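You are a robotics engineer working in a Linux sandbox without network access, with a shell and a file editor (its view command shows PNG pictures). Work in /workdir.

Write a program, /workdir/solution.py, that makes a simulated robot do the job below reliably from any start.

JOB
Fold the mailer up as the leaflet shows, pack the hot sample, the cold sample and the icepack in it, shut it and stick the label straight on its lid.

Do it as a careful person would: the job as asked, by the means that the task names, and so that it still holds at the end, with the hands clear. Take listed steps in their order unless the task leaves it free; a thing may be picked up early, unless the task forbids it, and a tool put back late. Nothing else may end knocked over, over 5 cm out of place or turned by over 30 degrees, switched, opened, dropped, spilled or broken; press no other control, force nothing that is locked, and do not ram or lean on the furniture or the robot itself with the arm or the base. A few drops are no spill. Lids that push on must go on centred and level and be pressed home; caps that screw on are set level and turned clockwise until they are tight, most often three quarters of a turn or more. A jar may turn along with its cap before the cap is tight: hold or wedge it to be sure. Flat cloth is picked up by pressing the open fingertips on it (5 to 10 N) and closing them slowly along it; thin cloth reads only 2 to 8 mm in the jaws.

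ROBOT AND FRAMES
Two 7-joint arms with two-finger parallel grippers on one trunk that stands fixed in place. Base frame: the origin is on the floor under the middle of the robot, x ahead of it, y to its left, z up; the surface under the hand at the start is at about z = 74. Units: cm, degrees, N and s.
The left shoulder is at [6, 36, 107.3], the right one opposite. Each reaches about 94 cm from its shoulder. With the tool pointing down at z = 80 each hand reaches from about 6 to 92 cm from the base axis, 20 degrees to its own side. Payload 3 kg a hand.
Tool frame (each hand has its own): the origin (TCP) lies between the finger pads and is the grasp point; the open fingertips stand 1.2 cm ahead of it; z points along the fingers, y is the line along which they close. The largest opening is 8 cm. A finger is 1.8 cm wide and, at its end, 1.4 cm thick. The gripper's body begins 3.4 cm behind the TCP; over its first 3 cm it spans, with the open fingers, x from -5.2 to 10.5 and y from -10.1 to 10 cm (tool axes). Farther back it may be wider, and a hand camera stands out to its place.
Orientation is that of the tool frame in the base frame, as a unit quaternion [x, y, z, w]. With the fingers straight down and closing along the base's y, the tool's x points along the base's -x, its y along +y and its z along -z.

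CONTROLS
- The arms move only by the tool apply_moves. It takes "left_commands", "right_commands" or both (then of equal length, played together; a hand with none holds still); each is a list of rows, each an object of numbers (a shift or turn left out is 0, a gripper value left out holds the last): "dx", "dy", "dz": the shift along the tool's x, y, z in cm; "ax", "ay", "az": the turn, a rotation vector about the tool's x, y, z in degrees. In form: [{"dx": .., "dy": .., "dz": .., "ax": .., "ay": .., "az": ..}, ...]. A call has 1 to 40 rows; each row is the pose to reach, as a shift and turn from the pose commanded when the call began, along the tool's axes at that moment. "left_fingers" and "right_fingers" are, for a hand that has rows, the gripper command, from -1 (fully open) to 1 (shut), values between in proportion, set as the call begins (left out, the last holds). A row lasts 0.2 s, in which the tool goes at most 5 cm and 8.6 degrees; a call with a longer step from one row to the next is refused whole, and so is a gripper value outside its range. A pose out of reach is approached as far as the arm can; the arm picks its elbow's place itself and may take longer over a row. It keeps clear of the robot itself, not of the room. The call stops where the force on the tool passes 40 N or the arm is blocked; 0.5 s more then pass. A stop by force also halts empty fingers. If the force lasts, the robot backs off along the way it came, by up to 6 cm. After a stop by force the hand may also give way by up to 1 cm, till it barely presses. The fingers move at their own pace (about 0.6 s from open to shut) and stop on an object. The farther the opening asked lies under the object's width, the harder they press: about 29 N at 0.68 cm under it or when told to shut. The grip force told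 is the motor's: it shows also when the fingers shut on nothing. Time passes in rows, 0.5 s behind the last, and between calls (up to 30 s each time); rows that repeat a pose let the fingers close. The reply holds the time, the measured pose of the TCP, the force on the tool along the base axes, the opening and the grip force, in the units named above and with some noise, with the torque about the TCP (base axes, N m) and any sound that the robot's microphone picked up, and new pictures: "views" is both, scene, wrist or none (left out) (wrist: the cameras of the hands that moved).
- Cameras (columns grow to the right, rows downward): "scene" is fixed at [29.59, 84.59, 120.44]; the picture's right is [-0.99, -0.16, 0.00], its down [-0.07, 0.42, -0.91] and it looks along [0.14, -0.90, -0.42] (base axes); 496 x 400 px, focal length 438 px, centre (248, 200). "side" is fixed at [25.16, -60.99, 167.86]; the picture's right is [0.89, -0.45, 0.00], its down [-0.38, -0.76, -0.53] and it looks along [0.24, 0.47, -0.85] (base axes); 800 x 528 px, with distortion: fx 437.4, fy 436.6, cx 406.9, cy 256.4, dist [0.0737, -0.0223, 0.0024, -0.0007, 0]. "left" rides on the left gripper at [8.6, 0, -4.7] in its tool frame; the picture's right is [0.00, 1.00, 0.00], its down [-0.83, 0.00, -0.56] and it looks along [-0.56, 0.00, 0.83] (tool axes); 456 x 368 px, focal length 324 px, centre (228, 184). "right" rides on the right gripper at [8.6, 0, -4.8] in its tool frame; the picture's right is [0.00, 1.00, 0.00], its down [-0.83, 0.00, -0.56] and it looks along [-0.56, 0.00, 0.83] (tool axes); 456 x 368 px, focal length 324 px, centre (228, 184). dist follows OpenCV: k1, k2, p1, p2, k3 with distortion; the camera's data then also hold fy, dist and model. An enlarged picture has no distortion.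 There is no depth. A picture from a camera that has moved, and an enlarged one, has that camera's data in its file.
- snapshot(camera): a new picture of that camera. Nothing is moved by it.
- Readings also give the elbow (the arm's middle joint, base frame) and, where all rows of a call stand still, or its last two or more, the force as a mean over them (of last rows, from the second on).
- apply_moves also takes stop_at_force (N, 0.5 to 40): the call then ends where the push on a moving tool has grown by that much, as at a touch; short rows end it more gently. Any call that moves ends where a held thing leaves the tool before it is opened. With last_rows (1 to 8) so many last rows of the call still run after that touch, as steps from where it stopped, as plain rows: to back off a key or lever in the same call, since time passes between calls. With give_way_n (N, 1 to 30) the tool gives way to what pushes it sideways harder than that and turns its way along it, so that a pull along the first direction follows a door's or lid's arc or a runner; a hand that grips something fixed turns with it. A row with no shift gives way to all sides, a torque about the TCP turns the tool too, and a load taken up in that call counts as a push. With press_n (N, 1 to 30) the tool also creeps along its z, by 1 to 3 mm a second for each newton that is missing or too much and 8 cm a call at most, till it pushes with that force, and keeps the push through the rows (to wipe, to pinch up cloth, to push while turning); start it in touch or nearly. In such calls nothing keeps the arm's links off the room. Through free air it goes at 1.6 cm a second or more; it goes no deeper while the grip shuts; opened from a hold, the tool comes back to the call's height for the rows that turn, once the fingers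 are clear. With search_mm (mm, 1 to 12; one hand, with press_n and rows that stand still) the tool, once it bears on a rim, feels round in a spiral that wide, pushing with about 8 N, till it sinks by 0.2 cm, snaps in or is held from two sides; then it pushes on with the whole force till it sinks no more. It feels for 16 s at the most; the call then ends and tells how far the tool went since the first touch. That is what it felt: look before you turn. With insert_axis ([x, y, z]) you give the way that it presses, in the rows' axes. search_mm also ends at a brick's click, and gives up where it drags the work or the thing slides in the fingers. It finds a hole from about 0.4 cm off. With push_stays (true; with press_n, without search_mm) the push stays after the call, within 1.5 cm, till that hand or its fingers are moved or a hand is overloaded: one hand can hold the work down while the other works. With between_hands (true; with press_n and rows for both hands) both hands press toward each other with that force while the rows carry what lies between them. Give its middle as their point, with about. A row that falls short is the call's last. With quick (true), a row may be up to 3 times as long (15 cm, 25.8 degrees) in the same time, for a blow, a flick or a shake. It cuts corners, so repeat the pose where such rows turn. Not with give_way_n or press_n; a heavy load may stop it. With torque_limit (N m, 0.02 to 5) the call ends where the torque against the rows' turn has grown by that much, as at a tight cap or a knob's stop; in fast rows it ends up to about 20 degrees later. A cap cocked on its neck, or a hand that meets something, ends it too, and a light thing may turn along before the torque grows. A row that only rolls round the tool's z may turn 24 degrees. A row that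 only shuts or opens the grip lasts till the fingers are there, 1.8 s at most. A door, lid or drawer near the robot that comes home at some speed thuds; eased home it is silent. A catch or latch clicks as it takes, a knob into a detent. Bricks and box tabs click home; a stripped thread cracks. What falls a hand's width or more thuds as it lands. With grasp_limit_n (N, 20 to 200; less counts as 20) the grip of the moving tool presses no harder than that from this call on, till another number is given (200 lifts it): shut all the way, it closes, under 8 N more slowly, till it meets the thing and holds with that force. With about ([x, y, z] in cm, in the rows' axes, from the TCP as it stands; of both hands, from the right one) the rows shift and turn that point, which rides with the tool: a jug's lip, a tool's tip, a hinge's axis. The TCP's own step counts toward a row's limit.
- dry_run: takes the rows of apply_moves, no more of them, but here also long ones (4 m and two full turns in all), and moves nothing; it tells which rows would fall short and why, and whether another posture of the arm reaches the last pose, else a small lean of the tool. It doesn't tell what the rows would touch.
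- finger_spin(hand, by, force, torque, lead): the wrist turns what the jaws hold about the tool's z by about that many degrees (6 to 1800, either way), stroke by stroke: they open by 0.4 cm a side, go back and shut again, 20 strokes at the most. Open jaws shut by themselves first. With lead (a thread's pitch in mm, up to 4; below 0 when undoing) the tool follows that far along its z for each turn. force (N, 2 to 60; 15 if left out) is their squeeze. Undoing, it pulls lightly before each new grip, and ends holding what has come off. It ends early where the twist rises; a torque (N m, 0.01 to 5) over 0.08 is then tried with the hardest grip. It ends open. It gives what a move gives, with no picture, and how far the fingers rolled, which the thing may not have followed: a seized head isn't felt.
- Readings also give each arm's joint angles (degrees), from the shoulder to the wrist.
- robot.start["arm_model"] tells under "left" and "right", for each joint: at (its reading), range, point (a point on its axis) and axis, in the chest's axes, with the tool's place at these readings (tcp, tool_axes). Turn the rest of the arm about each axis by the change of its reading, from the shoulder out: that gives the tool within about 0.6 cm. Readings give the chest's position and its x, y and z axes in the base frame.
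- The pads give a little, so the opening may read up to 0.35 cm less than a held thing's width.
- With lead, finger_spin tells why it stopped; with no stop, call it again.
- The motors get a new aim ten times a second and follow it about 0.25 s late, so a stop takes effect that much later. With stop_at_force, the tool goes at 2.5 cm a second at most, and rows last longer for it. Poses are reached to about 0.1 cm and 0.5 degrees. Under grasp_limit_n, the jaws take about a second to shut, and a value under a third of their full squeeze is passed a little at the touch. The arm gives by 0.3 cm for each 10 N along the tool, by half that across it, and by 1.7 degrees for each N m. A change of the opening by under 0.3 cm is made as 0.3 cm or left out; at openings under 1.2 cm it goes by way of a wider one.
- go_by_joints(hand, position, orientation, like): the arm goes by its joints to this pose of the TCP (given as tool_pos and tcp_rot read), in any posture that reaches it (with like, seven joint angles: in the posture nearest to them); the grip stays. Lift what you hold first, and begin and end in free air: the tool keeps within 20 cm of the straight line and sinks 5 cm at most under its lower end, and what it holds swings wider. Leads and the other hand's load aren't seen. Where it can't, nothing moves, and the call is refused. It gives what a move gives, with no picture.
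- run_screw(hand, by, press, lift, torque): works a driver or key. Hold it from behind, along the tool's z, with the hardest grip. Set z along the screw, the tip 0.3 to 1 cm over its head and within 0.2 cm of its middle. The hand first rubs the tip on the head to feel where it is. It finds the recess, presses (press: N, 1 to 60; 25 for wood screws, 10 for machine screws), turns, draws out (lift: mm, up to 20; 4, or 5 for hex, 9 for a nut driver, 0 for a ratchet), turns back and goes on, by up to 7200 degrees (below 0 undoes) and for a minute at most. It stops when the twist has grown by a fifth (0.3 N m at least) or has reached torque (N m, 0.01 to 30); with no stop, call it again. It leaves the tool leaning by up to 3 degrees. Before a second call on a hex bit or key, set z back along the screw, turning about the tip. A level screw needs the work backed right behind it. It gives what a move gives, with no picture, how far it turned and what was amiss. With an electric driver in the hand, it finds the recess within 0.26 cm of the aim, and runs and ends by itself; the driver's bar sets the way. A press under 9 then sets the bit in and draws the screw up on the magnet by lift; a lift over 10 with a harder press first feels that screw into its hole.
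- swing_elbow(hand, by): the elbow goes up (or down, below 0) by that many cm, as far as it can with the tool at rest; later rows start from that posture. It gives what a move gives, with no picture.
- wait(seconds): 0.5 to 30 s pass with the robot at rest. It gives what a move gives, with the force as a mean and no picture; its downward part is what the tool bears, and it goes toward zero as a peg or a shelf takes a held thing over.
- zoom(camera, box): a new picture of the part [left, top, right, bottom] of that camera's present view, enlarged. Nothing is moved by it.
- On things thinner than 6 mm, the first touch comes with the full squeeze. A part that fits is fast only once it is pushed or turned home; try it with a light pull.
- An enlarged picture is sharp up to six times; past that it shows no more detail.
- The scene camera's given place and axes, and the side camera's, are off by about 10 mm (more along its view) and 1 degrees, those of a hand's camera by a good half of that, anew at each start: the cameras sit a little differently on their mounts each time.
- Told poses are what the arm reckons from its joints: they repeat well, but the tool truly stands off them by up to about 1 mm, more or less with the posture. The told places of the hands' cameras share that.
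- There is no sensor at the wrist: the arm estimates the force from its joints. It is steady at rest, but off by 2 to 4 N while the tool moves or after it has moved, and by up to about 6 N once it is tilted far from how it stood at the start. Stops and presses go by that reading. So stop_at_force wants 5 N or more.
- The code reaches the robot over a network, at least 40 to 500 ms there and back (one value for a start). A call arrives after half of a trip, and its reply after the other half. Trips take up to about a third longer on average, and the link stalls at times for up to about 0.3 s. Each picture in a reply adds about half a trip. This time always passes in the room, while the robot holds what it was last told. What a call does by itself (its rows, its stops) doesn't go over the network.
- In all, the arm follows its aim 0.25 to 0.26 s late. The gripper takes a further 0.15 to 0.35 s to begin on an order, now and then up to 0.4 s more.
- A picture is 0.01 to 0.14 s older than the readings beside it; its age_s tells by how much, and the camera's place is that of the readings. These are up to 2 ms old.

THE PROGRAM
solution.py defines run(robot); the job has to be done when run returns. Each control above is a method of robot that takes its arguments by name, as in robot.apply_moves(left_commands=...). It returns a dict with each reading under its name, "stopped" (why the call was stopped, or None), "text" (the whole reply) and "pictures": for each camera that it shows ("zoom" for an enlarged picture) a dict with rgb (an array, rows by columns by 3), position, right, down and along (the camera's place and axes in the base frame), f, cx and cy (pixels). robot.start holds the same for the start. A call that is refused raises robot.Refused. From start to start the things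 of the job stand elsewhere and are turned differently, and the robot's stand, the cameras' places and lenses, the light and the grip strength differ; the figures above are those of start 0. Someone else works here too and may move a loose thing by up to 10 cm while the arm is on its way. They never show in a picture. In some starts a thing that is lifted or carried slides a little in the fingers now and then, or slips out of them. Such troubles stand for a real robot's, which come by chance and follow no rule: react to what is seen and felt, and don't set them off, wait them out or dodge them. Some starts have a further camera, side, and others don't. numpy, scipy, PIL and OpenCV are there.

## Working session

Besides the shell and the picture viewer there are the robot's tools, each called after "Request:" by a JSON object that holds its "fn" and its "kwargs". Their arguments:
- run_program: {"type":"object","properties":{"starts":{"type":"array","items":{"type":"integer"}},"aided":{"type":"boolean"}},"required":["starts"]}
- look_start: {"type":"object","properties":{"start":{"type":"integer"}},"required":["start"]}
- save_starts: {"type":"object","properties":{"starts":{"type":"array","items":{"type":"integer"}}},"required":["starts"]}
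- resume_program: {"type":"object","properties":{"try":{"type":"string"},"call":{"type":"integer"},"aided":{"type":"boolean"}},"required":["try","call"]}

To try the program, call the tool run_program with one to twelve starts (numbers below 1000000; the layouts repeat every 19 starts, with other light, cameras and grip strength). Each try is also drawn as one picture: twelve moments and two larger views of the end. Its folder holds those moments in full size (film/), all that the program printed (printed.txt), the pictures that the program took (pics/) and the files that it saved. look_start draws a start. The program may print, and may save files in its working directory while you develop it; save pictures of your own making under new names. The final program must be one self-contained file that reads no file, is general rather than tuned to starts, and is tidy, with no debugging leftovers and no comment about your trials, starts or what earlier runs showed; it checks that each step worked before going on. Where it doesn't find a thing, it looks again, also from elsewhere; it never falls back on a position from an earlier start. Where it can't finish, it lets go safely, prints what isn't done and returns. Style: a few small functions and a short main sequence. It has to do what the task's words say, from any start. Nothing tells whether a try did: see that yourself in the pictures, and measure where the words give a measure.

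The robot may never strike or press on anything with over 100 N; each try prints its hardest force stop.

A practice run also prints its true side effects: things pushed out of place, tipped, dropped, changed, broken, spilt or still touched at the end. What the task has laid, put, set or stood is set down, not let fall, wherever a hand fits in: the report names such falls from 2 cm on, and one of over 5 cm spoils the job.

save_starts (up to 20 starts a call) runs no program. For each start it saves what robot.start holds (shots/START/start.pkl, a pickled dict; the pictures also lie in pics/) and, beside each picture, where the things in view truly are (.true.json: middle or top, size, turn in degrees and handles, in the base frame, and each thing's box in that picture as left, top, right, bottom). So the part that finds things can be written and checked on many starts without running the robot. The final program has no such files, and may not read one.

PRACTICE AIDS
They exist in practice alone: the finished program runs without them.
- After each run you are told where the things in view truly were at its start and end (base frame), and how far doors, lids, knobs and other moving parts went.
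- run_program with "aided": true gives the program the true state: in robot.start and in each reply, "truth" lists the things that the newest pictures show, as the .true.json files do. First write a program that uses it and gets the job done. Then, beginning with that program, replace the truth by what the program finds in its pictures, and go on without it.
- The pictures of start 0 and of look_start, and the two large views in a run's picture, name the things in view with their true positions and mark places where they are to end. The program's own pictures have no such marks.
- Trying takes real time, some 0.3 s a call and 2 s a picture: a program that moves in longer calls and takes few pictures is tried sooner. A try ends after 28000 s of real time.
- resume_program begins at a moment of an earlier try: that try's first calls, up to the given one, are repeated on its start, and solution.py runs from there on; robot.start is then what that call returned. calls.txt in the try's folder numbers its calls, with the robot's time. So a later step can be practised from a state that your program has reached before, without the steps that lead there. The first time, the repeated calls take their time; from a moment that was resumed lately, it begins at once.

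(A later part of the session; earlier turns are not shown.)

```bash
cd /workdir; cat dev/vis.py; cat dev/steps.py
```

```text
import cv2
from scipy.optimize import least_squares
from scipy.ndimage import map_coordinates, gaussian_filter
TABLE=74.0
CARD=0.28
class View:
    """A hand camera's picture, with the correction of that camera's mount."""
    def __init__(s,picture,mount):
        s.pic=picture; s.mount=mount; s.rgb=np.asarray(picture['rgb'])
        soft=gaussian_filter(s.rgb.astype(np.float32),(0.7,0.7,0))
        s.tint=soft[...,2]-soft[...,0]
        s.hue=s.tint/(soft.sum(2)+30)
    def pose(s):
        axes=np.column_stack([s.pic[k] for k in('right','down','along')])
        return np.asarray(s.pic['position'])+axes@s.mount[:3],axes@Rot.from_rotvec(np.radians(s.mount[3:])).as_matrix()
    def project(s,P):
        eye,axes=s.pose(); d=(np.asarray(P)-eye)@axes
        return s.pic['f']*d[...,:2]/np.maximum(d[...,2:],0.5)+[s.pic['cx']-0.5,s.pic['cy']-0.5]
    def at(s,image,q):
        return map_coordinates(image,[q[...,1],q[...,0]],order=1,cval=np.nan)
    def plan(s,image,xs,ys,z):
        X,Y=np.meshgrid(xs,ys,indexing='ij')
        return s.at(image,s.project(np.stack([X,Y,np.full(X.shape,z)],-1)))
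HALF=[(-12.2,1.05),(-12.2,9.98),(-12,9.98),(-11.8,13),(-10.38,15.5),(-6.03,15.42),(-6.03,16.62),(-5.65,16.62),(-5.33,23.48),(5.33,23.48),(5.65,16.62),(6.03,16.62),(6.03,15.42),(10.38,15.5),(11.8,13),(12,9.98),(12.35,9.2),(12.97,10.98),(14.12,12.36),(15.58,13.54),(17.3,14.6),(21.12,14.6),(23.02,9.2),(23.75,9.2),(23.75,8.75),(27.63,8.75),(28.76,8.1),(29.35,6.96)]
OUTLINE=np.array(HALF+[(u,-v) for u,v in HALF[::-1]])
def samples(poly,gap=0.6,closed=True):
    P,N=[],[]
    for a,b in zip(poly,np.roll(poly,-1,0) if closed else poly[1:]):
        L=np.linalg.norm(b-a)
        if L<1.2: continue
        for t in np.linspace(0.4/L,1-0.4/L,int(L/gap)): P.append(a+t*(b-a)); N.append([-(b-a)[1]/L,(b-a)[0]/L])
    return np.array(P),np.array(N)
def find_flat(views):
    xs,ys=np.arange(5,100,0.5),np.arange(-55,55,0.5)
    hue=np.array([v.plan(v.hue,xs,ys,TABLE) for v in views])
    score=np.clip((hue>0.15).sum(0)-(hue<-0.08).sum(0),-1,1).astype(np.float32)
    score=np.pad(score,62); best=(-1e9,)
    for ang in range(-180,180,3):
        t=np.zeros((125,125),np.float32)
        cv2.fillPoly(t,[np.round(62+2*(OUTLINE@rot(Z,ang)[:2,:2].T)[:,::-1]).astype(np.int32)],1)
        c=cv2.matchTemplate(score,t,cv2.TM_CCORR); i,j=np.unravel_index(c.argmax(),c.shape)
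        best=max(best,(c[i,j]/t.sum(),xs[i],ys[j],ang))
    return best
def edges(view,P,N,reach):
    """Where the card's blue ends near the points P, along their outward normals N."""
    q=view.project(P); n=view.project(P+0.1*N)-q
    t=view.project(P+0.1*np.cross(N,Z))-q; t/=np.linalg.norm(t,axis=1)[:,None]
    n-=t*(n*t).sum(1)[:,None]; n/=np.linalg.norm(n,axis=1)[:,None]
    steps=np.arange(-reach-3,reach+3.01,0.5); line=q[:,None]+steps[None,:,None]*n[:,None]
    tint,hue=view.at(view.tint,line),view.at(view.hue,line)
    drop=np.nan_to_num(tint[:,4:-8]-tint[:,8:-4])*(hue[:,:-12]>0.12)*(hue[:,12:]<-0.05)
    i=drop.argmax(1); k=np.arange(len(i)); good=(drop[k,i]>20)&(i>0)&(i<drop.shape[1]-1)
    i=np.clip(i,1,drop.shape[1]-2); a,b,c=drop[k,i-1],drop[k,i],drop[k,i+1]
    shift=steps[i+6]+0.25*(a-c)/np.minimum(a-2*b+c,-1e-6)
    return good,q+shift[:,None]*n,n
def fit_flat(views,x,mounts=()):
    uv,nuv=samples(OUTLINE); x=np.concatenate([x,*mounts])
    def place(x):
        for i,mt in enumerate(mounts): mt[:]=x[3+6*i:9+6*i]
        m=M(x[:2],x[2]); return m.o+np.c_[uv,np.full(len(uv),CARD)]@m.R.T,nuv@m.R[:,:2].T
    for reach in (20,10,4,3):
        P,N=place(x); seen=[edges(v,P,N,reach) for v in views]
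        def misfit(x):
            P=place(x)[0]
            return np.concatenate([((v.project(P[g])-q[g])*n[g]).sum(1) for v,(g,q,n) in zip(views,seen)]+[x[3:]/0.6*0.7])
        r=least_squares(misfit,x,loss='soft_l1',f_scale=0.1*reach); x=r.x
    P,N=place(x)
    return x,r.fun,seen,P

CAM=np.array([8.6,0,-4.7])
def eye(s,target,dist,yaw,tilt):
    R=rot(Z,-s*yaw)@rot([0,1,0],34-tilt)@frame(-Z,x=[-1,0,0])
    along=R@unit([-0.56,0,0.83])
    return (np.asarray(target)-dist*along-R@CAM,R)
def view(b,s): return View(b.last['pictures'][HAND[s]],b.S['mount'][s])
def survey(b):
    b.S['mount']={1:np.zeros(6),-1:np.zeros(6)}
    b.go(left=[eye(1,(50,19,74),53,0,12)],right=[eye(-1,(50,-19,74),53,0,12)],views='wrist'); ok(b)
    V=[view(b,1),view(b,-1)]; x=find_flat(V)[1:]; c=M(x[:2],x[2]).p(6,0,0)
    b.go(left=[eye(1,c+[0,5,0],44,85,32)],right=[eye(-1,c-[0,5,0],44,85,32)],views='wrist'); ok(b)
    V+=[view(b,1),view(b,-1)]
    x,f,seen,_=fit_flat(V,x,list(b.S['mount'].values()))
    print('survey',x,np.median(abs(f)),len(f))
    return M(x[:2],x[2]),V
def P(b,m,s,t,off=(0,0,1.2)): rep(b,m,HAND[s],off,t); ok(b)
def back_ear(b,m,s,B=64):
    sb,cb=sc(B)
    def pose(th,r=4.1,gap=0.0,up=0):
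        sn,cs=sc(th); fw=np.array([-sb,0,cb]); ax=np.array([cb,0,sb]); f=np.interp(th,[25,80],[1,0])
        q=np.array([5.9,s*9.98,0.14])+r*(sn*fw+cs*np.array([0,s,0]))+2.8*ax
        R=rot(m.v,15*f)@tool(m,s,max(90-th,0))@rot([0,1,0],-27*f)
        return at(m.p(q[0]+gap,q[1],2.6+0.5*f+up),R,(0,1.4*s,1.2))
    p,R=pose(0,gap=1.3); away=-R[:,2]
    reset(b,s,(m.p(7,s*24,18),tool(m,s,90)),[24,-4,-8,149,0,35,-73])
    mv(b,s,[(p+away*5+m.v*s*3+3*Z,R),(p+away*4,R)],grip(3)); ok(b)
    mv(b,s,[(p,R)]+[pose(t) for t in np.arange(7.5,136,7.5)],step=1.5,views='wrist'); P(b,m,s,'back ear')
    mv(b,s,[pose(t) for t in (120,105,90,80)]+[pose(80,up=6)]); ok(b)
def front_ear(b,m,s):
    R=tool(m,s)
    def pose(th,gap=0,up=0):
        sn,cs=sc(th); rho=0.875*abs(cs)+1.7*abs(sn)+0.14+gap
        return at(m.p(-5.9+3.7*sn-rho*cs,s*(9.98+3.7*cs+rho*sn),2.6+up),R)
    mv(b,s,[pose(0,1.2,6),pose(0,1.2)]+[pose(t) for t in np.arange(10,151,10)],1,views='wrist'); P(b,m,s,'front ear')
    mv(b,s,[pose(t) for t in (120,100,80,60)]+[pose(60,up=7)],views='wrist'); P(b,m,s,'off')
PIV=10.3
def e2(a): a=np.radians(a); return np.array([np.cos(a),np.sin(a)])
def rolled(m,s,pose,deg):
    """pose carried along when the box is tipped by deg about its far bottom edge"""
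    Q=rot(m.u,s*deg); c=m.p(0,-s*PIV,0)
    return (c+Q@(pose[0]-c),Q@pose[1])
def raise_side(b,m,s,U=0.0,RO=12):
    hp,hR=b.cmd[HAND[-s]]; free=(b.meas(HAND[-s])[0]+0.15*Z,hR)
    def tilted(pose,deg):
        Q=rot(m.v,-deg); c=m.p(-5.9,0,0.14); return (c+Q@(pose[0]-c),Q@pose[1])
    def C(a,z,ro=0,lean=40):
        return rolled(m,s,at(m.p(U,s*(10.3+a),z),tool(m,s,0,lean+ro),(0,-1.4*s,1.2)),ro)
    def under(t,ro,gap=0):
        g=np.interp(t,[0,12,40,90],[0,12,22,30])
        T=6.32*e2(t)+7.0*e2(t+g)+[0,0.14]
        q=T-np.interp(t,[25,60],[2.0,2.7])*e2(max(68-ro,t+g))+[0.14+gap,0]
        return C(*q,ro)
    both=lambda A,H,**k:b.go(**{HAND[s]:A,HAND[-s]:H},**k)
    p,R=under(0,RO,2.5)
    mv(b,s,[(p+10*Z,R)],1); ok(b)
    out=tilted(free,10)
    mv(b,-s,[free,rolled(m,s,out,RO)],turn=4); ok(b)
    mv(b,s,[(p,R)],views='wrist'); P(b,m,s,'beside')
    mv(b,s,[under(0,RO,0.6)]+[under(t,RO) for t in (0,3,6,9,12,16,20,25)],step=0.7,views='wrist'); P(b,m,s,'25')
    ts=np.linspace(25,50,6)[1:]; ros=np.linspace(RO,0,6)[1:]
    both([under(t,r) for t,r in zip(ts,ros)]+[under(50,0)]*2,[rolled(m,s,out,r) for r in ros]+[(out[0]-0.2*Z,out[1]),(out[0]-0.35*Z,out[1])],views='wrist'); P(b,m,s,'50')
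    both([under(t,0) for t in (55,60,65,70)],[(q-0.35*Z,Q) for q,Q in (tilted(free,d) for d in (8,5,2,0))],views='wrist'); P(b,m,s,'70')
    mv(b,s,[under(t,0) for t in (75,80,85,90)],views='wrist'); P(b,m,s,'90')
    mv(b,s,[C(-3.0,9.7)],step=0.5,views='wrist'); P(b,m,s,'over')
    show(b,'up',('side','scene'))
def roll_in(b,m,s,U=0.0):
    def O(a,z,w,lean): return at(m.p(U,s*(10.3+a),z),tool(m,s,0,lean),(0,s*w/2,1.2))
    w=4.6
    mv(b,s,[b.cmd[HAND[s]]]*3,grip(w),views='wrist'); P(b,m,s,'opened')
    for a,z,l in ((1.3,6.3,40),(1.3,5.2,40),(0.2,4.5,40),(0.2,5.0,20),(0.2,4.8,0),(0.2,3.8,0),(0.2,2.8,0)):
        mv(b,s,[O(a,z,w,l)],step=0.4,turn=4,views='wrist'); P(b,m,s,f'O {a} {z} {l}')
    show(b,'down',('side','scene'))
    for w in (3.7,2.9,2.1,1.3):
        mv(b,s,[O(0.2,2.6,w,0)]*3,grip(w),views='wrist'); P(b,m,s,f'w {w}')
    mv(b,s,[O(0.14,2.6,0.97,0)]*5,1,views='wrist'); P(b,m,s,'shut')
    mv(b,s,[O(0.14,2.6,0.97,0)]*4,grip(4),views='wrist'); P(b,m,s,'open')
    mv(b,s,[O(0.14,12,0.97,0)],views='wrist'); show(b,'rolled',('side','scene',HAND[s]))
NOM=[25,-15,0,150,0,40,25]
OUT=[94,-46,-75,152,-54,58,63]
def mirror(q): return [-q[0],q[1],-q[2],q[3],-q[4],q[5],-q[6]]
def reset(b,s,pose,like=None):
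    h=HAND[s]
    b.last=b.r.go_by_joints(hand=h,position=list(map(float,pose[0])),orientation=list(map(float,Rot.from_matrix(pose[1]).as_quat())),like=like or NOM); b.cmd[h]=pose; b.note(); print('reset',np.round(b.last[h+'_joint angles']).astype(int).tolist(),b.last[h+'_elbow']); ok(b)
def park(b,m,s):
    p,R=b.cmd[HAND[s]]; q=m.loc(p)
    mv(b,s,[(m.p(q[0],q[1],max(q[2],11)),R),(m.p(3,s*25,18),R)]); ok(b)
def take_over(b,m,s,V=8.6,z=3.35):
    R=tool(m,s,90,0); p=m.p(-5.9,s*V,z)
    mv(b,s,[(p-8*R[:,2],R)],grip(2.5)); ok(b)
    mv(b,s,[(p+1.5*Z,R)],step=2); mv(b,s,[(p,R)],step=0.3); ok(b)
    mv(b,s,[(p,R)]*4,1,views='wrist'); P(b,m,s,'pinch')
    p,R=b.cmd[HAND[-s]]
    mv(b,-s,[(p,R)]*3,grip(2.5)); mv(b,-s,[(p-6*R[:,2],R)]); park(b,m,-s)
def carry(b,m,s,xy):
    p,R=b.cmd[HAND[s]]; p=b.meas(HAND[s])[0]; d=np.array([xy[0]-m.o[0],xy[1]-m.o[1],0])
    mv(b,s,[(p+0.6*Z,R),(p+d+0.6*Z,R),(p+d,R)],step=1.5); mv(b,s,[(p+d-0.35*Z,R)],step=0.2); ok(b)
    return now(b)
def tilted(m,pose,deg):
    Q=rot(m.v,-deg); c=m.p(-5.9,0,0.14); return (c+Q@(pose[0]-c),Q@pose[1])
def tipped(m,phi,slide=0):
    k=M(m.o,m.ang); Q=rot(m.v,phi); c=m.p(5.9,0,0.14)
    k.o=c+Q@(m.o-c)+slide*m.u; k.R=Q@m.R; k.u,k.v,k.w=k.R.T
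    return k
HOLD={1:(6.6,5.0,30),-1:(6.6,5.0,30)}
def holding(k,s,tf=90,press=0):
    V,D,L=HOLD[s]
    p,R=tilted(k,(k.p(-5.9,s*V,D),tool(k,s,90,L)),90-tf); return (p-press*Z,R)
def leaning(k,s,out,back): return rot(k.u,-s*out)@tool(k,s,0,0,back)
def post(k,s,to,tw,ti,r,U,back,w,gap=0,out=0):
    """inner finger against the outside of the inner wall, r from its hinge"""
    t=to+tw+ti; n=e2(t-90); R=leaning(k,s,out,back)
    q=np.array([0,0.14])+6.32*e2(to)+0.69*e2(to+tw)+r*e2(t)+(0.14+gap)*n
    side=np.clip(4*R.T@(s*n[0]*k.v+n[1]*k.w),-1,1)
    return at(k.p(U,s*(10.3+q[0]),q[1]),R,(-0.875*side[0],-s*(w/2+0.7)-0.7*side[1],1.2))

def take(b,k,s,tf=90,AP=4.2):
    p,R=holding(k,s,tf)
    mv(b,s,[(p-AP*R[:,2],R)],grip(2.5)); ok(b)
    mv(b,s,[(p-1.5*R[:,2],R)],step=2); mv(b,s,[(p,R)],step=0.3); ok(b)
    mv(b,s,[(p,R)]*4,1,views='wrist'); P(b,k,s,'pinch')
    p,R=b.cmd[HAND[-s]]
    mv(b,-s,[(p,R)]*3,grip(2.5)); mv(b,-s,[(p-AP*R[:,2],R)])
def roll(b,m,s,W=7.6,PH=87):
    k=tipped(m,PH); H0=holding(k,-s,84,0.25); H=holding(k,-s,85,0.45); k.o=k.o+0.15*k.w
    mv(b,-s,[H0],step=0.15,turn=2); ok(b)
    p,R=post(k,s,0,0,0,3,-3.8,92,W,2.0)
    mv(b,s,[(p+12*Z+3*m.v*s,R),(p+8*Z,R),(p,R)],grip(W)); ok(b)
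    mv(b,s,[post(k,s,t,min(t,8),min(t,8),3,-3.8,92,W) for t in np.arange(0,56,5)],step=1,views='wrist'); P(b,k,s,f'o 55')
    b.go(**{HAND[s]:[post(k,s,t,8,8,3,-3.8,np.interp(t,[55,90],[92,70]),W) for t in np.arange(60,91,5)],HAND[-s]:[H]},step=1,views='wrist'); P(b,k,s,'o 90')
    mv(b,s,[post(k,s,90,8+44*f,8,3+1.5*f,-3.8+2.8*f,70-40*f,W,0,52*f) for f in np.linspace(0,1,9)[1:]],step=1.2,views='wrist'); P(b,k,s,'150')
    O=lambda a,z,w,back=0,out=0:at(k.p(-0.5,s*(10.3+a+0.875*abs(sc(back)[0]*sc(out)[0])),z+0.875*abs(sc(back)[0])*sc(out)[1]*(w>2)),leaning(k,s,out,back),(0,s*w/2,1.2))
    def go(path,f,tag,n=3):
        for i in range(2):
            b.go(**{HAND[s]:path,HAND[-s]:[H],HAND[s]+'_fingers':f},minrows=n,views='wrist' if tag else None)
            if not b.last['stopped']: break
        if tag: P(b,k,s,tag)
    go([O(-0.1,2.9,W,30,52),O(-0.1,2.9,W,26,40)],grip(W),'planted',2)
    for w,z,bk,out in ((6.6,2.9,22,33),(5.7,2.8,17,24),(4.7,2.7,11,14),(3.7,2.5,5,6),(2.8,2.35,0,4),(2.0,2.3,0,4)):
        go([O(-0.1 if w>4 else 0.1,z,w,bk,out)],grip(w),f'w {w}',2)
    k=tipped(m,PH); H=holding(k,-s,86,0.6)
    go([O(0.14,2.5,1.3,0,4)],1,'shut',5)
    for i in range(3):
        go([O(0.14,2.6,1.0,6,4),O(0.14,2.6,1.0,-2,4),O(0.14,2.6,1.0,0,4)],1,'twist',2)
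        if b.last[HAND[s]+'_opening']<1.0: break
    for out in (-5,-10,-14):
        go([O(0.14+0.012*out,2.6,1.0,0,out)],1,f'lean {out}',3)
    go([O(0.14,2.5,0.97,0,-8)],grip(3),'')
    go([O(0.14,8.2,0.97,22)],grip(3),'out')
def between(m,g,f): return M(m.o*(1-f)+g.o*f,m.ang*(1-f)+g.ang*f)
def tip(b,m,s,g,PH=87):
    g2=M(g.p(2,0,0),g.ang)
    mv(b,s,[holding(tipped(between(m,g2,np.interp(ph,[10,70],[0,1])),ph),s,91,0.12) for ph in np.linspace(5,PH,17)],step=2,views='wrist'); P(b,tipped(g2,PH),s,'tipped')
    mv(b,s,[holding(tipped(g2,PH),s,92,0.2),holding(tipped(g,PH),s,92,0.2)],step=0.5,views='wrist'); P(b,tipped(g,PH),s,'dragged')

def shove(b,m,g):
    peg=lambda k,s,z:at(k.p(13.1,s*14.0,z),tool(k,s))
    both=lambda ks,z,**kw:(b.go(left=[peg(k,1,z) for k in ks],right=[peg(k,-1,z) for k in ks],**kw),ok(b))
    both([m],12,left_fingers=1,right_fingers=1); both([m],0.8); both([m],0.1,step=0.2)
    g0=M(g.p(-0.43,0,0),g.ang); g1=M(g.p(2,0,0),g.ang)
    both([between(m,g1,f) for f in np.linspace(0,1,9)[1:]]+[g0],0.1,step=1,turn=3,views='wrist'); P(b,g,1,'shoved')
    both([g],0.1); both([g],12)
def crease_back(b,m,V=7,D=3.65):
    T=lambda l:tool(m,1,90,0,l); sy=np.sign(T(0)[:,1]@-m.u)
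    pad=lambda u,z,l:at(m.p(u,V,z),T(l),(0,4*sy,-0.4))
    RH=tool(m,-1,90,23); hold=lambda z:at(m.p(26.5,-7,z),RH,(0.875,0,1.2))
    b.go(right=[hold(5),hold(0.9)],left=[(m.p(-8,V,12),T(0)),pad(-13.3,3,17)],right_fingers=1,left_fingers=-1); ok(b)
    mv(b,-1,[hold(-0.2)]*2,step=0.2); ok(b)
    mv(b,1,[pad(-12.7,0,17)],step=1); ok(b)
    mv(b,1,[pad(-12.1,0,17),pad(-11.9,0.6,22),pad(-11.7,1.6,31),pad(-11.4,3.4,44)],step=0.3,turn=3); ok(b)
    mv(b,1,[b.cmd['left']]*5,1,views='wrist'); P(b,m,1,'closed',(0,0,0))
    def sw(be):
        tf=np.interp(be,[0,30,60,100,140],[36,30,20,8,0]); tilt=np.interp(be,[0,15,100,130],[0,3,3,0]); du=np.interp(be,[120,150],[0,-2.5])
        s0,c0=sc(tilt); s1,c1=sc(be+tilt); s2,c2=sc(be+tilt+tf)
        return (m.p(12.2-6.3*c0-11.8*c1-D*c2+du,V,0.14+6.3*s0+11.8*s1+D*s2),T(90-be-tilt-tf))
    mv(b,1,[sw(t) for t in np.arange(15,111,5)]); ok(b)
    mv(b,-1,[hold(2),at(m.p(26.5,-27,12),RH)]); ok(b)
    mv(b,1,[sw(t) for t in (115,120,125,128,131,134,136,138,140,141,142,143,144,144)],views='wrist'); P(b,m,1,'swung',(0,0,0))
    def down(a):
        s1,c1=sc(a); tf=np.interp(a,[0,30,80],[90,50,14]); s2,c2=sc(a+tf)
        return (m.p(5.9-11.8*c1-D*c2,V,0.24+11.8*s1+D*s2),T(90-a-tf))
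    mv(b,1,[sw(t) for t in np.arange(139,79,-5)]+[down(t) for t in np.arange(80,-1,-5)],views='wrist'); P(b,m,1,'down',(0,0,0))

def stand_up(b,g,s,m,PH=87):
    mv(b,s,[holding(tipped(between(m,g,np.interp(ph,[10,70],[0,1])),ph),s,89,0.0) for ph in np.linspace(PH,0,18)],step=2,views='wrist'); P(b,m,s,'stood')
def let_go(b,s):
    p,R=b.cmd[HAND[s]]
    mv(b,s,[(p,R)]*2+[(p-5*R[:,2],R)],grip(3)); ok(b)
def pack(b,m,item,v):
    yaw=(-item['yaw']+20)%180-20; R=rot(Z,-yaw)@frame(-Z,x=[-1,0,0]); c=np.array(item['centre'])
    via=at(m.p(-3,max(27,m.loc(c)[1]-6),9.5),tool(m,1,min(yaw,20)))
    mv(b,1,[via,at(c+7*Z,R),at(c+2*Z,R)],grip(6.2)); ok(b)
    mv(b,1,[at(c-0.05*Z,R)],step=1); mv(b,1,[b.cmd['left']]*3,1); ok(b); w=b.last['left_opening']
    Q=tool(m,1,0,-2*v,6); z=2.0+0.11*abs(v)
    mv(b,1,[at(c+5*Z,R),via,at(m.p(-1.5,15,9.5),Q),at(m.p(0,v,9.5),Q),at(m.p(0,v,4),Q)]); ok(b)
    mv(b,1,[at(m.p(0,v,z),Q)],step=0.7,views='wrist'); P(b,m,1,'in')
    mv(b,1,[b.cmd['left']]*3+[at(m.p(0,v,8.5),Q),at(m.p(-1.5,15,8.5),Q)],grip(w+0.7),views='wrist'); P(b,m,1,'out')
def lidded(m,al):
    """frame of the box carried along with the lid, which stands upright at al=90"""
    k=M(m.o,m.ang); Q=rot(m.v,al-90); c=m.p(5.9,0,6.44)
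    k.o=c+Q@(m.o-c); k.R=Q@m.R; k.u,k.v,k.w=k.R.T
    return k
def crease_tuck(b,m,s,TH=120,AL=135):
    def pose(al,th,d):
        k=lidded(m,al); Q=rot(m.v,-th); return (k.p(5.9,s*3,17.94)+d*Q@k.w,Q@tool(k,s,90,18))
    mv(b,s,[pose(90,0,10),pose(90,0,4.3)],grip(4)); ok(b)
    mv(b,s,[pose(90,0,4.3)]*3,1,views='wrist'); P(b,m,s,'pinch')
    mv(b,s,[pose(90+(AL-90)*min(1,1.5*f),TH*f,4.3) for f in np.linspace(0,1,16)[1:]]+[pose(AL,TH,4.3)],views='wrist'); P(b,m,s,'turned')
    mv(b,s,[pose(AL-10*f,TH-50*f,4.3) for f in np.linspace(0,1,7)[1:]],views='wrist'); P(b,m,s,'back')
    mv(b,s,[pose(AL-10,TH-50,4.3)]*2+[pose(AL-15,TH-55,10)],grip(5),views='wrist'); P(b,m,s,'off')
class Wing:
    def __init__(f,k,s):
        f.n=-k.u; f.h=k.p(5.9,s*9.2,13.9); f.a=s*k.v; f.R=tool(k,s,-90,65)
        f.hp,f.Rp=f.h-0.9*k.w,tool(k,s,-90,55)
    def turned(f,th,d):
        Q=rot(np.cross(f.a,f.n),th); return (f.hp+d*Q@f.a,Q@f.Rp)
    def vee(f,th,w,gap=0):
        sn,cs=sc(th); L=np.interp(th,[80,100],[5.4,4.7]); back=np.interp(th,[80,100],[0.7,0])
        return at(f.h+(L*cs+0.14*sn+gap)*f.a+(L*sn-0.14*cs-back-w/2)*f.n,f.R,(0.875,0,1.2))
    def squeezed(f,w,depth=3.3): return at(f.h-depth*f.a+(w/2-0.14)*f.n,f.R,(0.875,0,1.2))
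def crease_wings(b,m,al,TH=62):
    k=lidded(m,al); flaps={s:Wing(k,s) for s in HAND}
    def go(path,fingers,tag='',**kw):
        b.go(**{HAND[s]:path(f) for s,f in flaps.items()},**{HAND[s]+'_fingers':fingers for s in flaps},views='wrist' if tag else None,**kw)
        if tag:
            for s in flaps: P(b,k,s,tag)
        ok(b)
    for s,f in flaps.items(): reset(b,s,f.turned(0,13),[41,15,-25,139,86,53,36])
    go(lambda f:[f.turned(0,4)],grip(4),step=3)
    go(lambda f:[f.turned(0,4)]*3,1,'pinch')
    go(lambda f:[f.turned(t,4) for t in np.linspace(0,TH,10)[1:]],1,'turned')
    go(lambda f:[f.turned(TH,4)]*2+[f.turned(t,8) for t in np.linspace(TH,10,8)]+[f.vee(TH/2,4.9,1.5)],grip(4.9),'rest')
    go(lambda f:[f.vee(t,4.9) for t in np.linspace(TH/2,90,7)],grip(4.9),'90',step=1)
    go(lambda f:[f.vee(t,4.9) for t in (100,110,120)],grip(4.9),'120',step=1)
    go(lambda f:[f.squeezed(3.2,3.0)]*3,grip(3.2),'3.2')
    go(lambda f:[f.squeezed(2.0)]*3,grip(2.0),'2.0')
    go(lambda f:[f.squeezed(1.4)]*3,grip(1.2),'1.2')
    go(lambda f:[f.squeezed(4.9,3.0)]*2+[f.vee(105,4.9)],grip(4.9),'105')
def lower_lid(b,m,al,to=58):
    def go(path,fingers,tag='',**kw):
        b.go(**{HAND[s]:path(s) for s in HAND},**{HAND[s]+'_fingers':fingers for s in HAND},views='wrist' if tag else None,**kw)
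        if tag: P(b,m,1,tag)
        ok(b)
    W=lambda s,a:Wing(lidded(m,a),s)
    go(lambda s:[W(s,al).squeezed(0.8)]*3,1,'shut')
    go(lambda s:[W(s,a).squeezed(0.8) for a in np.linspace(al,to,8)[1:]],1,'rolled')
def free_lid(b,m,to=58,rest=83):
    W=lambda s,a:Wing(lidded(m,a),s)
    both(b,m,lambda s:[W(s,a).squeezed(0.8) for a in np.linspace(to,rest,4)[1:]],1,'back')
    both(b,m,lambda s:[W(s,rest).squeezed(3.6,3.1)]*2+[W(s,rest).squeezed(3.6,d) for d in (2,1,0,-1.5,-3)],grip(3.6),'released')
def both(b,m,path,fingers,tag='',**kw):
    for i in range(2):
        b.go(**{HAND[s]:path(s) for s in HAND},**{HAND[s]+'_fingers':fingers for s in HAND},views='wrist' if tag else None,**kw)
        if not b.last['stopped'] or 'force' in b.last['stopped']: break
    if b.last['stopped'] and 'held thing' in b.last['stopped']: b.last['stopped']=None
    if tag: P(b,m,1,tag)
    ok(b)
def shut(b,m,rest=83,r1=3.0,r2=4.5,V=6.6,skip=False):
    def hand(s,q,lean,w,out=0):
        R=tool(m,s,-90,65,lean); return at(m.p(q[0],s*(V+out),q[1]),R,(-0.875,np.sign(R[:,1]@m.u)*w/2,1.2))
    def on_lid(al,r): return [5.9,6.44]+r*e2(180-al)+0.14*e2(90-al)
    def on_tuck(al,th): return [5.9,6.44]+11.5*e2(180-al)+r1*e2(180-al+th)+0.14*e2(90-al+th)
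    def span(th): return np.linalg.norm(on_lid(0,11.5-r2)-on_tuck(0,th))
    def vee(s,al,th):
        d=on_lid(al,11.5-r2)-on_tuck(al,th)
        return hand(s,on_lid(al,11.5-r2),np.degrees(np.arctan2(d[1],d[0])),span(th))
    w=span(66); print('span',[span(t) for t in (66,80,95,108,120)])
    def front(s,al,th,up=0,out=0,lean=-25): return hand(s,on_tuck(al,th)+[0,up],lean,-w,out)
    if not skip:
        both(b,m,lambda s:[front(s,rest,60,2,6),front(s,rest,60,2)],grip(w),'over')
        both(b,m,lambda s:[front(s,a,t) for a,t in ((78,60),(70,63),(62,66))]+[vee(s,55,66)],grip(w),'lowered',step=1)
        for al,th in ((54,80),(53,95),(52,108),(51,120)):
            both(b,m,lambda s:[vee(s,al,th)]*2,grip(span(th)),f'{th}')
        both(b,m,lambda s:[vee(s,a,120) for a in (45,40,35)],grip(span(120)),'35')
        both(b,m,lambda s:[vee(s,a,120) for a in (30,26,22)],grip(span(120)),'22')
    both(b,m,lambda s:[hand(s,on_lid(19,7),16,5.5)]*3,grip(5.5),'open')
    both(b,m,lambda s:[hand(s,on_lid(17,7),10,7)]*3,grip(7),'open')
    both(b,m,lambda s:[hand(s,on_lid(a,7),5,7) for a in (12,8,4,2,0,-2,-2)],grip(7),'pressed')
    both(b,m,lambda s:[hand(s,on_lid(20,7),5,7),hand(s,on_lid(40,7),0,7,10)],grip(7),'off')
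def zoom_at(b,cam,P,half=9):
    pic=b.r.start['pictures'].get(cam) if b.r.start.get('pictures') else None
    if cam not in CAMS: CAMS[cam]=b.r.snapshot(camera=cam)['pictures'][cam]
    pic=CAMS[cam]; d=(np.asarray(P)-pic['position'])@np.column_stack([pic[k] for k in('right','down','along')])
    q=pic['f']*d[:2]/d[2]+[pic['cx'],pic['cy']]; h=pic['f']*half/d[2]
    return b.r.zoom(camera=cam,box=[int(q[0]-h),int(q[1]-0.8*h),int(q[0]+h),int(q[1]+0.8*h)])
CAMS={}
def peel(b,L,lean=42,over=2.5,bite=1.5):
    """L: the label's frame, u away from the robot"""
    R=tool(L,-1,90,0,lean); sy=np.sign(R[:,1]@-L.u); be=90-lean
    def pad(phi,w,s=0):
        sn,cs=sc(phi); return at(L.p(-5+over+s-(over+s)*cs,0,(over+s)*sn),R,(0,sy*w/2,1.2-bite))
    def look(t):
        r=zoom_at(b,'scene',L.o+2*Z,11); zoom_at(b,'side',L.o+2*Z,11)
        print(t,b.last['right_opening'],b.last['right_wrist_force'],np.round(b.last['right_joint angles']).tolist(),[(x['centre'],x['yaw'],x['tilt'],x['size']) for x in r['truth']+b.last.get('truth',[]) if x['name']=='label'][:1])
    p,_=pad(-12,4.4)
    mv(b,-1,[(p-5*R[:,2]+4*Z,R),(p-4*R[:,2],R),(p,R)],grip(4.4),views='wrist'); look('under'); ok(b)
    mv(b,-1,[pad(a,4.4) for a in (0,10,20)],step=0.3,views='wrist'); look('20'); ok(b)
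    mv(b,-1,[pad(30,2.8)]*3,grip(2.8)); mv(b,-1,[pad(40,1.3)]*3,grip(1.3),views='wrist'); look('40'); ok(b)
    mv(b,-1,[pad(be,0)]*4,1,views='wrist'); look('shut'); ok(b)
    mv(b,-1,[pad(be,0,4)],step=0.5,views='wrist'); look('4'); ok(b)
    mv(b,-1,[pad(be,0,8)],step=0.5,views='wrist'); look('8'); ok(b)
    mv(b,-1,[pad(be,0,14)],step=1,views='wrist'); look('14'); ok(b)
def stick(b,m,lean=45,V=-2,bite=1.5,droop=7):
    R=tool(m,-1,90,0,lean); sy=np.sign(R[:,1]@-m.u); be=90-lean; TOP=6.5
    def look(t):
        r=zoom_at(b,'scene',m.p(0,0,8),11); zoom_at(b,'side',m.p(0,0,8),11)
        print(t,b.last['right_opening'],b.last['right_wrist_force'],b.last['left_wrist_force'],np.round(b.last['right_joint angles']).tolist(),[(m.loc(x['centre']),x['yaw'],x['tilt'],x['size']) for x in r['truth']+b.last.get('truth',[]) if x['name']=='label'][:1])
    def pad(s,a,up=0,w=0,du=0):
        sn,cs=sc(a); return at(m.p(-4.85+s-s*cs+du,V,TOP+s*sn+up),R,(0,sy*w/2,1.2-bite))
    if not b.S.get('laid'):
        mv(b,-1,[pad(10,be+droop,5),pad(10,be+droop,1)],views='wrist'); look('above'); ok(b)
        mv(b,-1,[pad(10,be+droop,0),pad(10,be),pad(10,35),pad(7.6,34),pad(4.5,37)],step=0.4,views='wrist'); look('4'); ok(b)
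    def low(u,h,w,ln):
        Q=tool(m,-1,90,0,ln); return at(m.p(u,V,TOP+h),Q,(0,sy*w/2,1.2-bite))
    def up(u,h,w,ln):
        Q=tool(m,-1,90,0,ln); return at(m.p(u,V,TOP+h),Q,(0,-sy*w/2,1.2))
    mv(b,-1,[low(-3.9,2.7,2,40),low(-4,2.6,4.2,30),low(-4.1,2.3,4.2,15),low(-4.2,2.0,4.2,-3)],grip(4.2),views='wrist'); look('upright')
    mv(b,-1,[up(0,0.2,4.2,-5)]+[up(0,-0.35,4.2,-6)]*3,views='wrist'); look('pinned')
    mv(b,-1,[up(0,-0.35,5.5,-5)]*2,grip(5.5),views='wrist'); look('5.5')
    mv(b,-1,[up(0,-0.35,6.8,-4)]*2,grip(6.8),views='wrist'); look('6.8')
    mv(b,-1,[up(0,-0.35,8,-3)]*2,grip(8),views='wrist'); look('8')
    mv(b,-1,[up(0,5,8,-3)],views='wrist'); look('off')
def smooth(b,m,V=-2):
    R=tool(m,-1); dab=lambda u,z:at(m.p(u,V,6.5+z),R)
    mv(b,-1,[dab(4,4),dab(4,1)],1); ok(b)
    mv(b,-1,[dab(4,0.3)]+[dab(4,-0.4)]*3,views='wrist'); P(b,m,-1,'dab')
    mv(b,-1,[q for u in (2,0,-2,-4) for q in (dab(u+2,0.5),dab(u,0.5),dab(u,-0.4),dab(u,-0.4))]+[dab(-4,-0.4)],views='wrist'); P(b,m,-1,'dab')
    W=lambda z:at(m.p(0,-9.95,6.7+z),tool(m,-1,90))
    mv(b,-1,[dab(-4,2),W(2),W(0.3)]+[W(-0.5)]*3,views='wrist'); P(b,m,-1,'wall')
    mv(b,-1,[W(-0.9)]*3,views='wrist'); P(b,m,-1,'wall')
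    mv(b,-1,[W(8)],views='wrist'); P(b,m,-1,'up')
```

```bash
cd /workdir/dev; for e in 58 59 60 61 62 63 64 65 66 67 68 69 70 71 72 73 74; do echo "--- e$e"; cat e$e.py; done
```

```text
--- e58
HIDE=set(); JOINTS=True
def main(b):
    m,V=survey(b); g=M((23+9.2,-2),0)
    shove(b,m,g)
    b.go(left=[eye(1,g.p(0,4,0),30,70,25)],views='wrist'); x=fit_flat([view(b,1)],[*g.o[:2],0])[0]; m=M(x[:2],x[2]); print(x)
    crease_back(b,m)
    park(b,m,-1); m=carry(b,m,1,(38,0)); print(m.o,m.ang)
    reset(b,-1,(m.p(0,-27,20),tool(m,-1)),OUT)
    back_ear(b,m,-1,B=65); front_ear(b,m,-1); park(b,m,-1)
    m=carry(b,m,1,(42,0)); print(m.o,m.ang); take(b,m,-1); park(b,m,1)
    mv(b,-1,[holding(m,-1,90,0.35)],step=0.2); m=now(b); print(m.o,m.ang)
    reset(b,1,(m.p(0,27,20),tool(m,1)),OUT)
    back_ear(b,m,1,B=65); front_ear(b,m,1); park(b,m,1)
    b.S['m']=(m.o[:2],m.ang); b.note(); show(b,'ears',('side','scene'))
--- e59
HIDE=set(); JOINTS=True
def main(b):
    print(b.last['text']); 
    for c in('side','scene','left'): b.r.snapshot(camera=c)
--- e60
HIDE=set(); JOINTS=True
def main(b):
    m=now(b)
    b.last=b.r.swing_elbow(hand='right',by=15); print(b.last['text'])
    back_ear(b,m,-1); front_ear(b,m,-1); park(b,m,-1)
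    m=carry(b,m,1,(42,0)); print(m.o,m.ang)
    reset(b,-1,(m.p(-2,-20,18),tool(m,-1,90)),[24,-4,-8,149,0,35,-73])
    take(b,m,-1); park(b,m,1)
    mv(b,-1,[holding(m,-1,90,0.35)],step=0.2); m=now(b); print(m.o,m.ang)
    back_ear(b,m,1); front_ear(b,m,1); park(b,m,1)
    b.S['m']=(m.o[:2],m.ang); b.note(); show(b,'ears',('side','scene'))
--- e61
HIDE={'Rbe','Rfe','Lbe','Lfe'}; JOINTS=False
def main(b):
    m=M((42.1,-0.1),0); g=M((37.5-5.9,0),0); b.S['g']=(g.o[:2],0); k=tipped(g,87)
    reset(b,1,(m.p(-3,25,22),tool(m,1)))
    tip(b,m,-1,g)
    roll(b,g,1)
    show(b,'rolled',('side','scene'))
--- e62
HIDE={'Rfe','Rbe','Lfe','Lbe'}; JOINTS=False
def main(b):
    m=M(*b.S['g']); s=1; k=tipped(m,87); H=holding(k,-s,86,0.6); k.o=k.o+0.0*k.w
    O=lambda a,z,w,back=0,out=0:at(k.p(-0.5,s*(10.3+a),z),tool(k,s,0,out,back),(0,s*w/2,1.2))
    def go(pose,f,tag,n=3):
        b.go(left=pose if isinstance(pose,list) else [pose],right=[H],left_fingers=f,minrows=n,views='wrist'); rep(b,k,'left',(0,0,1.2),tag); print(b.last['left_gripper_force'])
    go(O(0.14,2.5,1.3,0,4),1,'shut',5)
    for i in range(3):
        go([O(0.14,2.6,1.0,6,4),O(0.14,2.6,1.0,-2,4),O(0.14,2.6,1.0,0,4)],1,'twist',2)
        if b.last['left_opening']<1.0: break
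    for out in (0,-5,-10,-14):
        go([O(0.14+0.012*out,2.6,1.0,0,out)],1,f'lean {out}',3)
    go(O(0.14,2.5,0.97,0,-8),grip(3),'open',3)
    go(O(0.14,8.2,0.97,22),grip(3),'out',5)
    show(b,'rolled',('side','scene'))
--- e63
HIDE={'Lfe','Lbe'}; JOINTS=True
def main(b):
    g=M(*b.S['g']); k=tipped(g,87)
    p,R=holding(k,1,88); mv(b,1,[(p-6*R[:,2]+3*k.v,R)],grip(2.5)); ok(b)
    mv(b,-1,[holding(k,-1,89,0.25)]); ok(b)
    take(b,k,1,88)
    p,R=b.cmd['right']; mv(b,-1,[(p+8*Z-6*g.v,R)]); ok(b)
    reset(b,-1,(g.p(8,-25,24),tool(g,-1)))
    roll(b,g,-1)
    show(b,'rolled',('side','scene'))
--- e64
HIDE={'Lfe','Lbe','Low','Lwt','Liw','Rbe','Rfe'}; JOINTS=False
def main(b):
    g=M(*b.S['g']); k=tipped(g,87)
    roll(b,g,-1)
    show(b,'rolled',('side','scene'))
--- e65
HIDE={'Lfe','Lbe','Low','Lwt','Liw','Rbe','Rfe','Row','Rwt','Riw','F'}; JOINTS=True
def things(b):
    T={}
    for c in ('side','scene'):
        for t in b.r.snapshot(camera=c)['truth']: T[t['name']]=t
    return T
def main(b):
    g=M(*b.S['g']); m=M((46,0),0)
    p,R=b.cmd['right']; mv(b,-1,[(p+10*Z-8*g.v,R)]); ok(b)
    reset(b,-1,(m.p(-3,-27,26),tool(m,-1)))
    stand_up(b,g,1,m)
    mv(b,1,[(m.p(-5,22,16),tool(m,1,30))]); T=things(b); m=truthM({'truth':T.values()}); print(m.o,m.ang)
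    for n,v in (('hot sample',-5.1),('cold sample',0),('icepack',5.1)): pack(b,m,T[n],v)
    mv(b,1,[(m.p(-3,27,26),tool(m,1))]); T=things(b); m=truthM({'truth':T.values()}); print(m.o,m.ang,[(n,m.loc(T[n]['centre']),T[n]['yaw']) for n in ('hot sample','cold sample','icepack')])
    b.S['m']=(m.o[:2],m.ang); b.note()
    f=Flap(m,-1,0); mv(b,-1,[(m.p(5.9,-12,32),f.R)]); crease(b,m,{-1:f},70)
    mv(b,-1,[f.vee(80,4.9),f.vee(70,4.9,4)],views='wrist'); P(b,m,-1,'tuck done'); show(b,'tuck',('side','scene'))
--- e66
HIDE={'Lfe','Lbe','Low','Lwt','Liw','Rbe','Rfe','Row','Rwt','Riw','F'}; JOINTS=True
def things(b):
    T={}
    for c in ('side','scene'):
        for t in b.r.snapshot(camera=c)['truth']: T[t['name']]=t
    return T
def main(b):
    m=M((46,0),0)
    T=things(b); m=truthM({'truth':T.values()}); print(m.o,m.ang)
    for n,v in (('hot sample',-5.1),('cold sample',0),('icepack',5.1)): pack(b,m,T[n],v)
    mv(b,1,[(m.p(-3,27,26),tool(m,1))]); T=things(b); m=truthM({'truth':T.values()}); print(m.o,m.ang,[(n,m.loc(T[n]['centre']),T[n]['yaw']) for n in ('hot sample','cold sample','icepack')])
    b.S['m']=(m.o[:2],m.ang); b.note()
    f=Flap(m,-1,0); mv(b,-1,[(m.p(5.9,-12,32),f.R)]); crease(b,m,{-1:f},70)
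    mv(b,-1,[f.vee(80,4.9),f.vee(70,4.9,4)],views='wrist'); P(b,m,-1,'tuck done'); show(b,'tuck',('side','scene'))
--- e67
HIDE={'Lfe','Lbe','Low','Liw','Rbe','Rfe','Row','Riw','F'}; JOINTS=True
def things(b):
    T={}
    for c in ('side','scene'):
        for t in b.r.snapshot(camera=c)['truth']: T[t['name']]=t
    return T
def main(b):
    m=M((46,0),0)
    b.go(left=[holding(m,1,90,0.3)],right=[(m.p(3,-14,33),tool(m,-1,70,10))]); ok(b)
    crease_tuck(b,m,-1)
    mv(b,-1,[(m.p(3,-27,28),tool(m,-1,60,10))]); let_go(b,1)
    mv(b,1,[(m.p(-5,22,16),tool(m,1,30))]); T=things(b); m=truthM({'truth':T.values()}); print(m.o,m.ang,T['mailer lid']['now'],T['mailer tuck flap']['now'])
    for n,v in (('hot sample',-5.1),('cold sample',0),('icepack',5.1)): pack(b,m,T[n],v)
    mv(b,1,[(m.p(-1,25,14),tool(m,1))]); T=things(b); m=truthM({'truth':T.values()}); print(m.o,m.ang,[(n,m.loc(T[n]['centre']),T[n]['yaw']) for n in ('hot sample','cold sample','icepack')])
    b.S['m']=(m.o[:2],m.ang); b.S['al']=90-T['mailer lid']['now']; b.note()
    crease_wings(b,m,b.S['al'])
    show(b,'wings',('side','scene'))
--- e68
HIDE={'Lfe','Lbe','Low','Liw','Rbe','Rfe','Row','Riw','F'}; JOINTS=True
def main(b):
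    m=M(*b.S['m'])
    lower_lid(b,m,b.S['al'])
    show(b,'lowered',('side','scene'))
    shut(b,m)
    show(b,'shut',('side','scene'))
--- e69
HIDE={'Lfe','Lbe','Low','Liw','Rbe','Rfe','Row','Riw','F'}; JOINTS=True
def main(b):
    m=M(*b.S['m'])
    free_lid(b,m)
    shut(b,m)
    show(b,'shut',('side','scene'))
--- e70
HIDE={'Lfe','Lbe','Low','Liw','Rbe','Rfe','Row','Riw','F'}; JOINTS=True
def main(b):
    m=M(*b.S['m']); m.o=m.p(0.4,0,0)
    shut(b,m,skip=True)
    th=show(b,'shut',('side','scene'))
    for n,t in th.items(): print(n,t)
--- e71
HIDE={'Lfe','Lbe','Low','Liw','Rbe','Rfe','Row','Riw','F'}; JOINTS=True
def main(b):
    m=M(*b.S['m'])
    b.go(left=[(m.p(0,24,22),tool(m,1,-60,30)),(m.p(0,27,26),tool(m,1,0))],right=[(m.p(0,-22,22),tool(m,-1,-60,30)),eye(-1,(46,-41,81.5),26,0,5)],views='wrist'); ok(b)
    print(b.last['right_joint angles'],b.last['right_elbow'])
    b.r.zoom(camera='right',box=[128,100,328,260])
    L=M((46.2,-41.2),-25,81.5)
    for lean in (30,60,80):
        R=tool(L,-1,180,0,lean); p=L.p(-5,0,0)-8*R[:,2]
        print(lean,b.r.dry_run(right_commands=rows_for(b,'right',[(p,R)]))['text'])
    b.go(right=[eye(-1,(46,-41,81),22,-70,60)],views='wrist'); ok(b)
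    print(b.last['right_joint angles'],b.last['right_elbow'])
    b.r.zoom(camera='right',box=[128,100,328,260])
    for t in b.last['truth']:
        if 'label' in t['name']: print(t)
--- e72
HIDE={'Lfe','Lbe','Low','Liw','Rbe','Rfe','Row','Riw','F'}; JOINTS=True
def main(b):
    L=M((46.2,-41.2),-25,81.5)
    peel(b,L)
--- e73
HIDE={'Lfe','Lbe','Low','Rbe','Rfe','Row','F'}; JOINTS=True
def main(b):
    m=M((46.2,-0.1),0.7); b.S['laid']=True
    stick(b,m)
    T={t['name']:t for c in ('side','scene') for t in b.r.snapshot(camera=c)['truth']}
    t=T['mailer lid']; m=M(t['centre'],np.degrees(np.arctan2(t['axis'][1],t['axis'][0]))+90); print(m.o,m.ang)
    smooth(b,m)
--- e74
def main(b):
    D={'pics':[],'truth':{}}
    def keep():
        D['pics'].append(b.last['pictures'])
        for t in b.last['truth']: D['truth'][t['name']]=t
    b.go(left=[eye(1,(50,20,74),54,0,10)],right=[eye(-1,(50,-20,74),54,0,10)],views='wrist',quick=True,step=7,turn=12); keep()
    T=D['truth']; c=truthM({'truth':T.values()}).p(6,0,0)
    b.go(left=[eye(1,c+[0,5,0],44,85,32)],right=[eye(-1,c-[0,5,0],44,85,32)],views='wrist',quick=True,step=7,turn=12); keep()
    b.go(left=[eye(1,T['cold sample']['centre'],32,0,5)],right=[eye(-1,T['label']['centre'],24,0,5)],views='wrist',quick=True,step=7,turn=12); keep()
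    pickle.dump(D,open('survey.pkl','wb'))
    print(b.last['time_s'])
```

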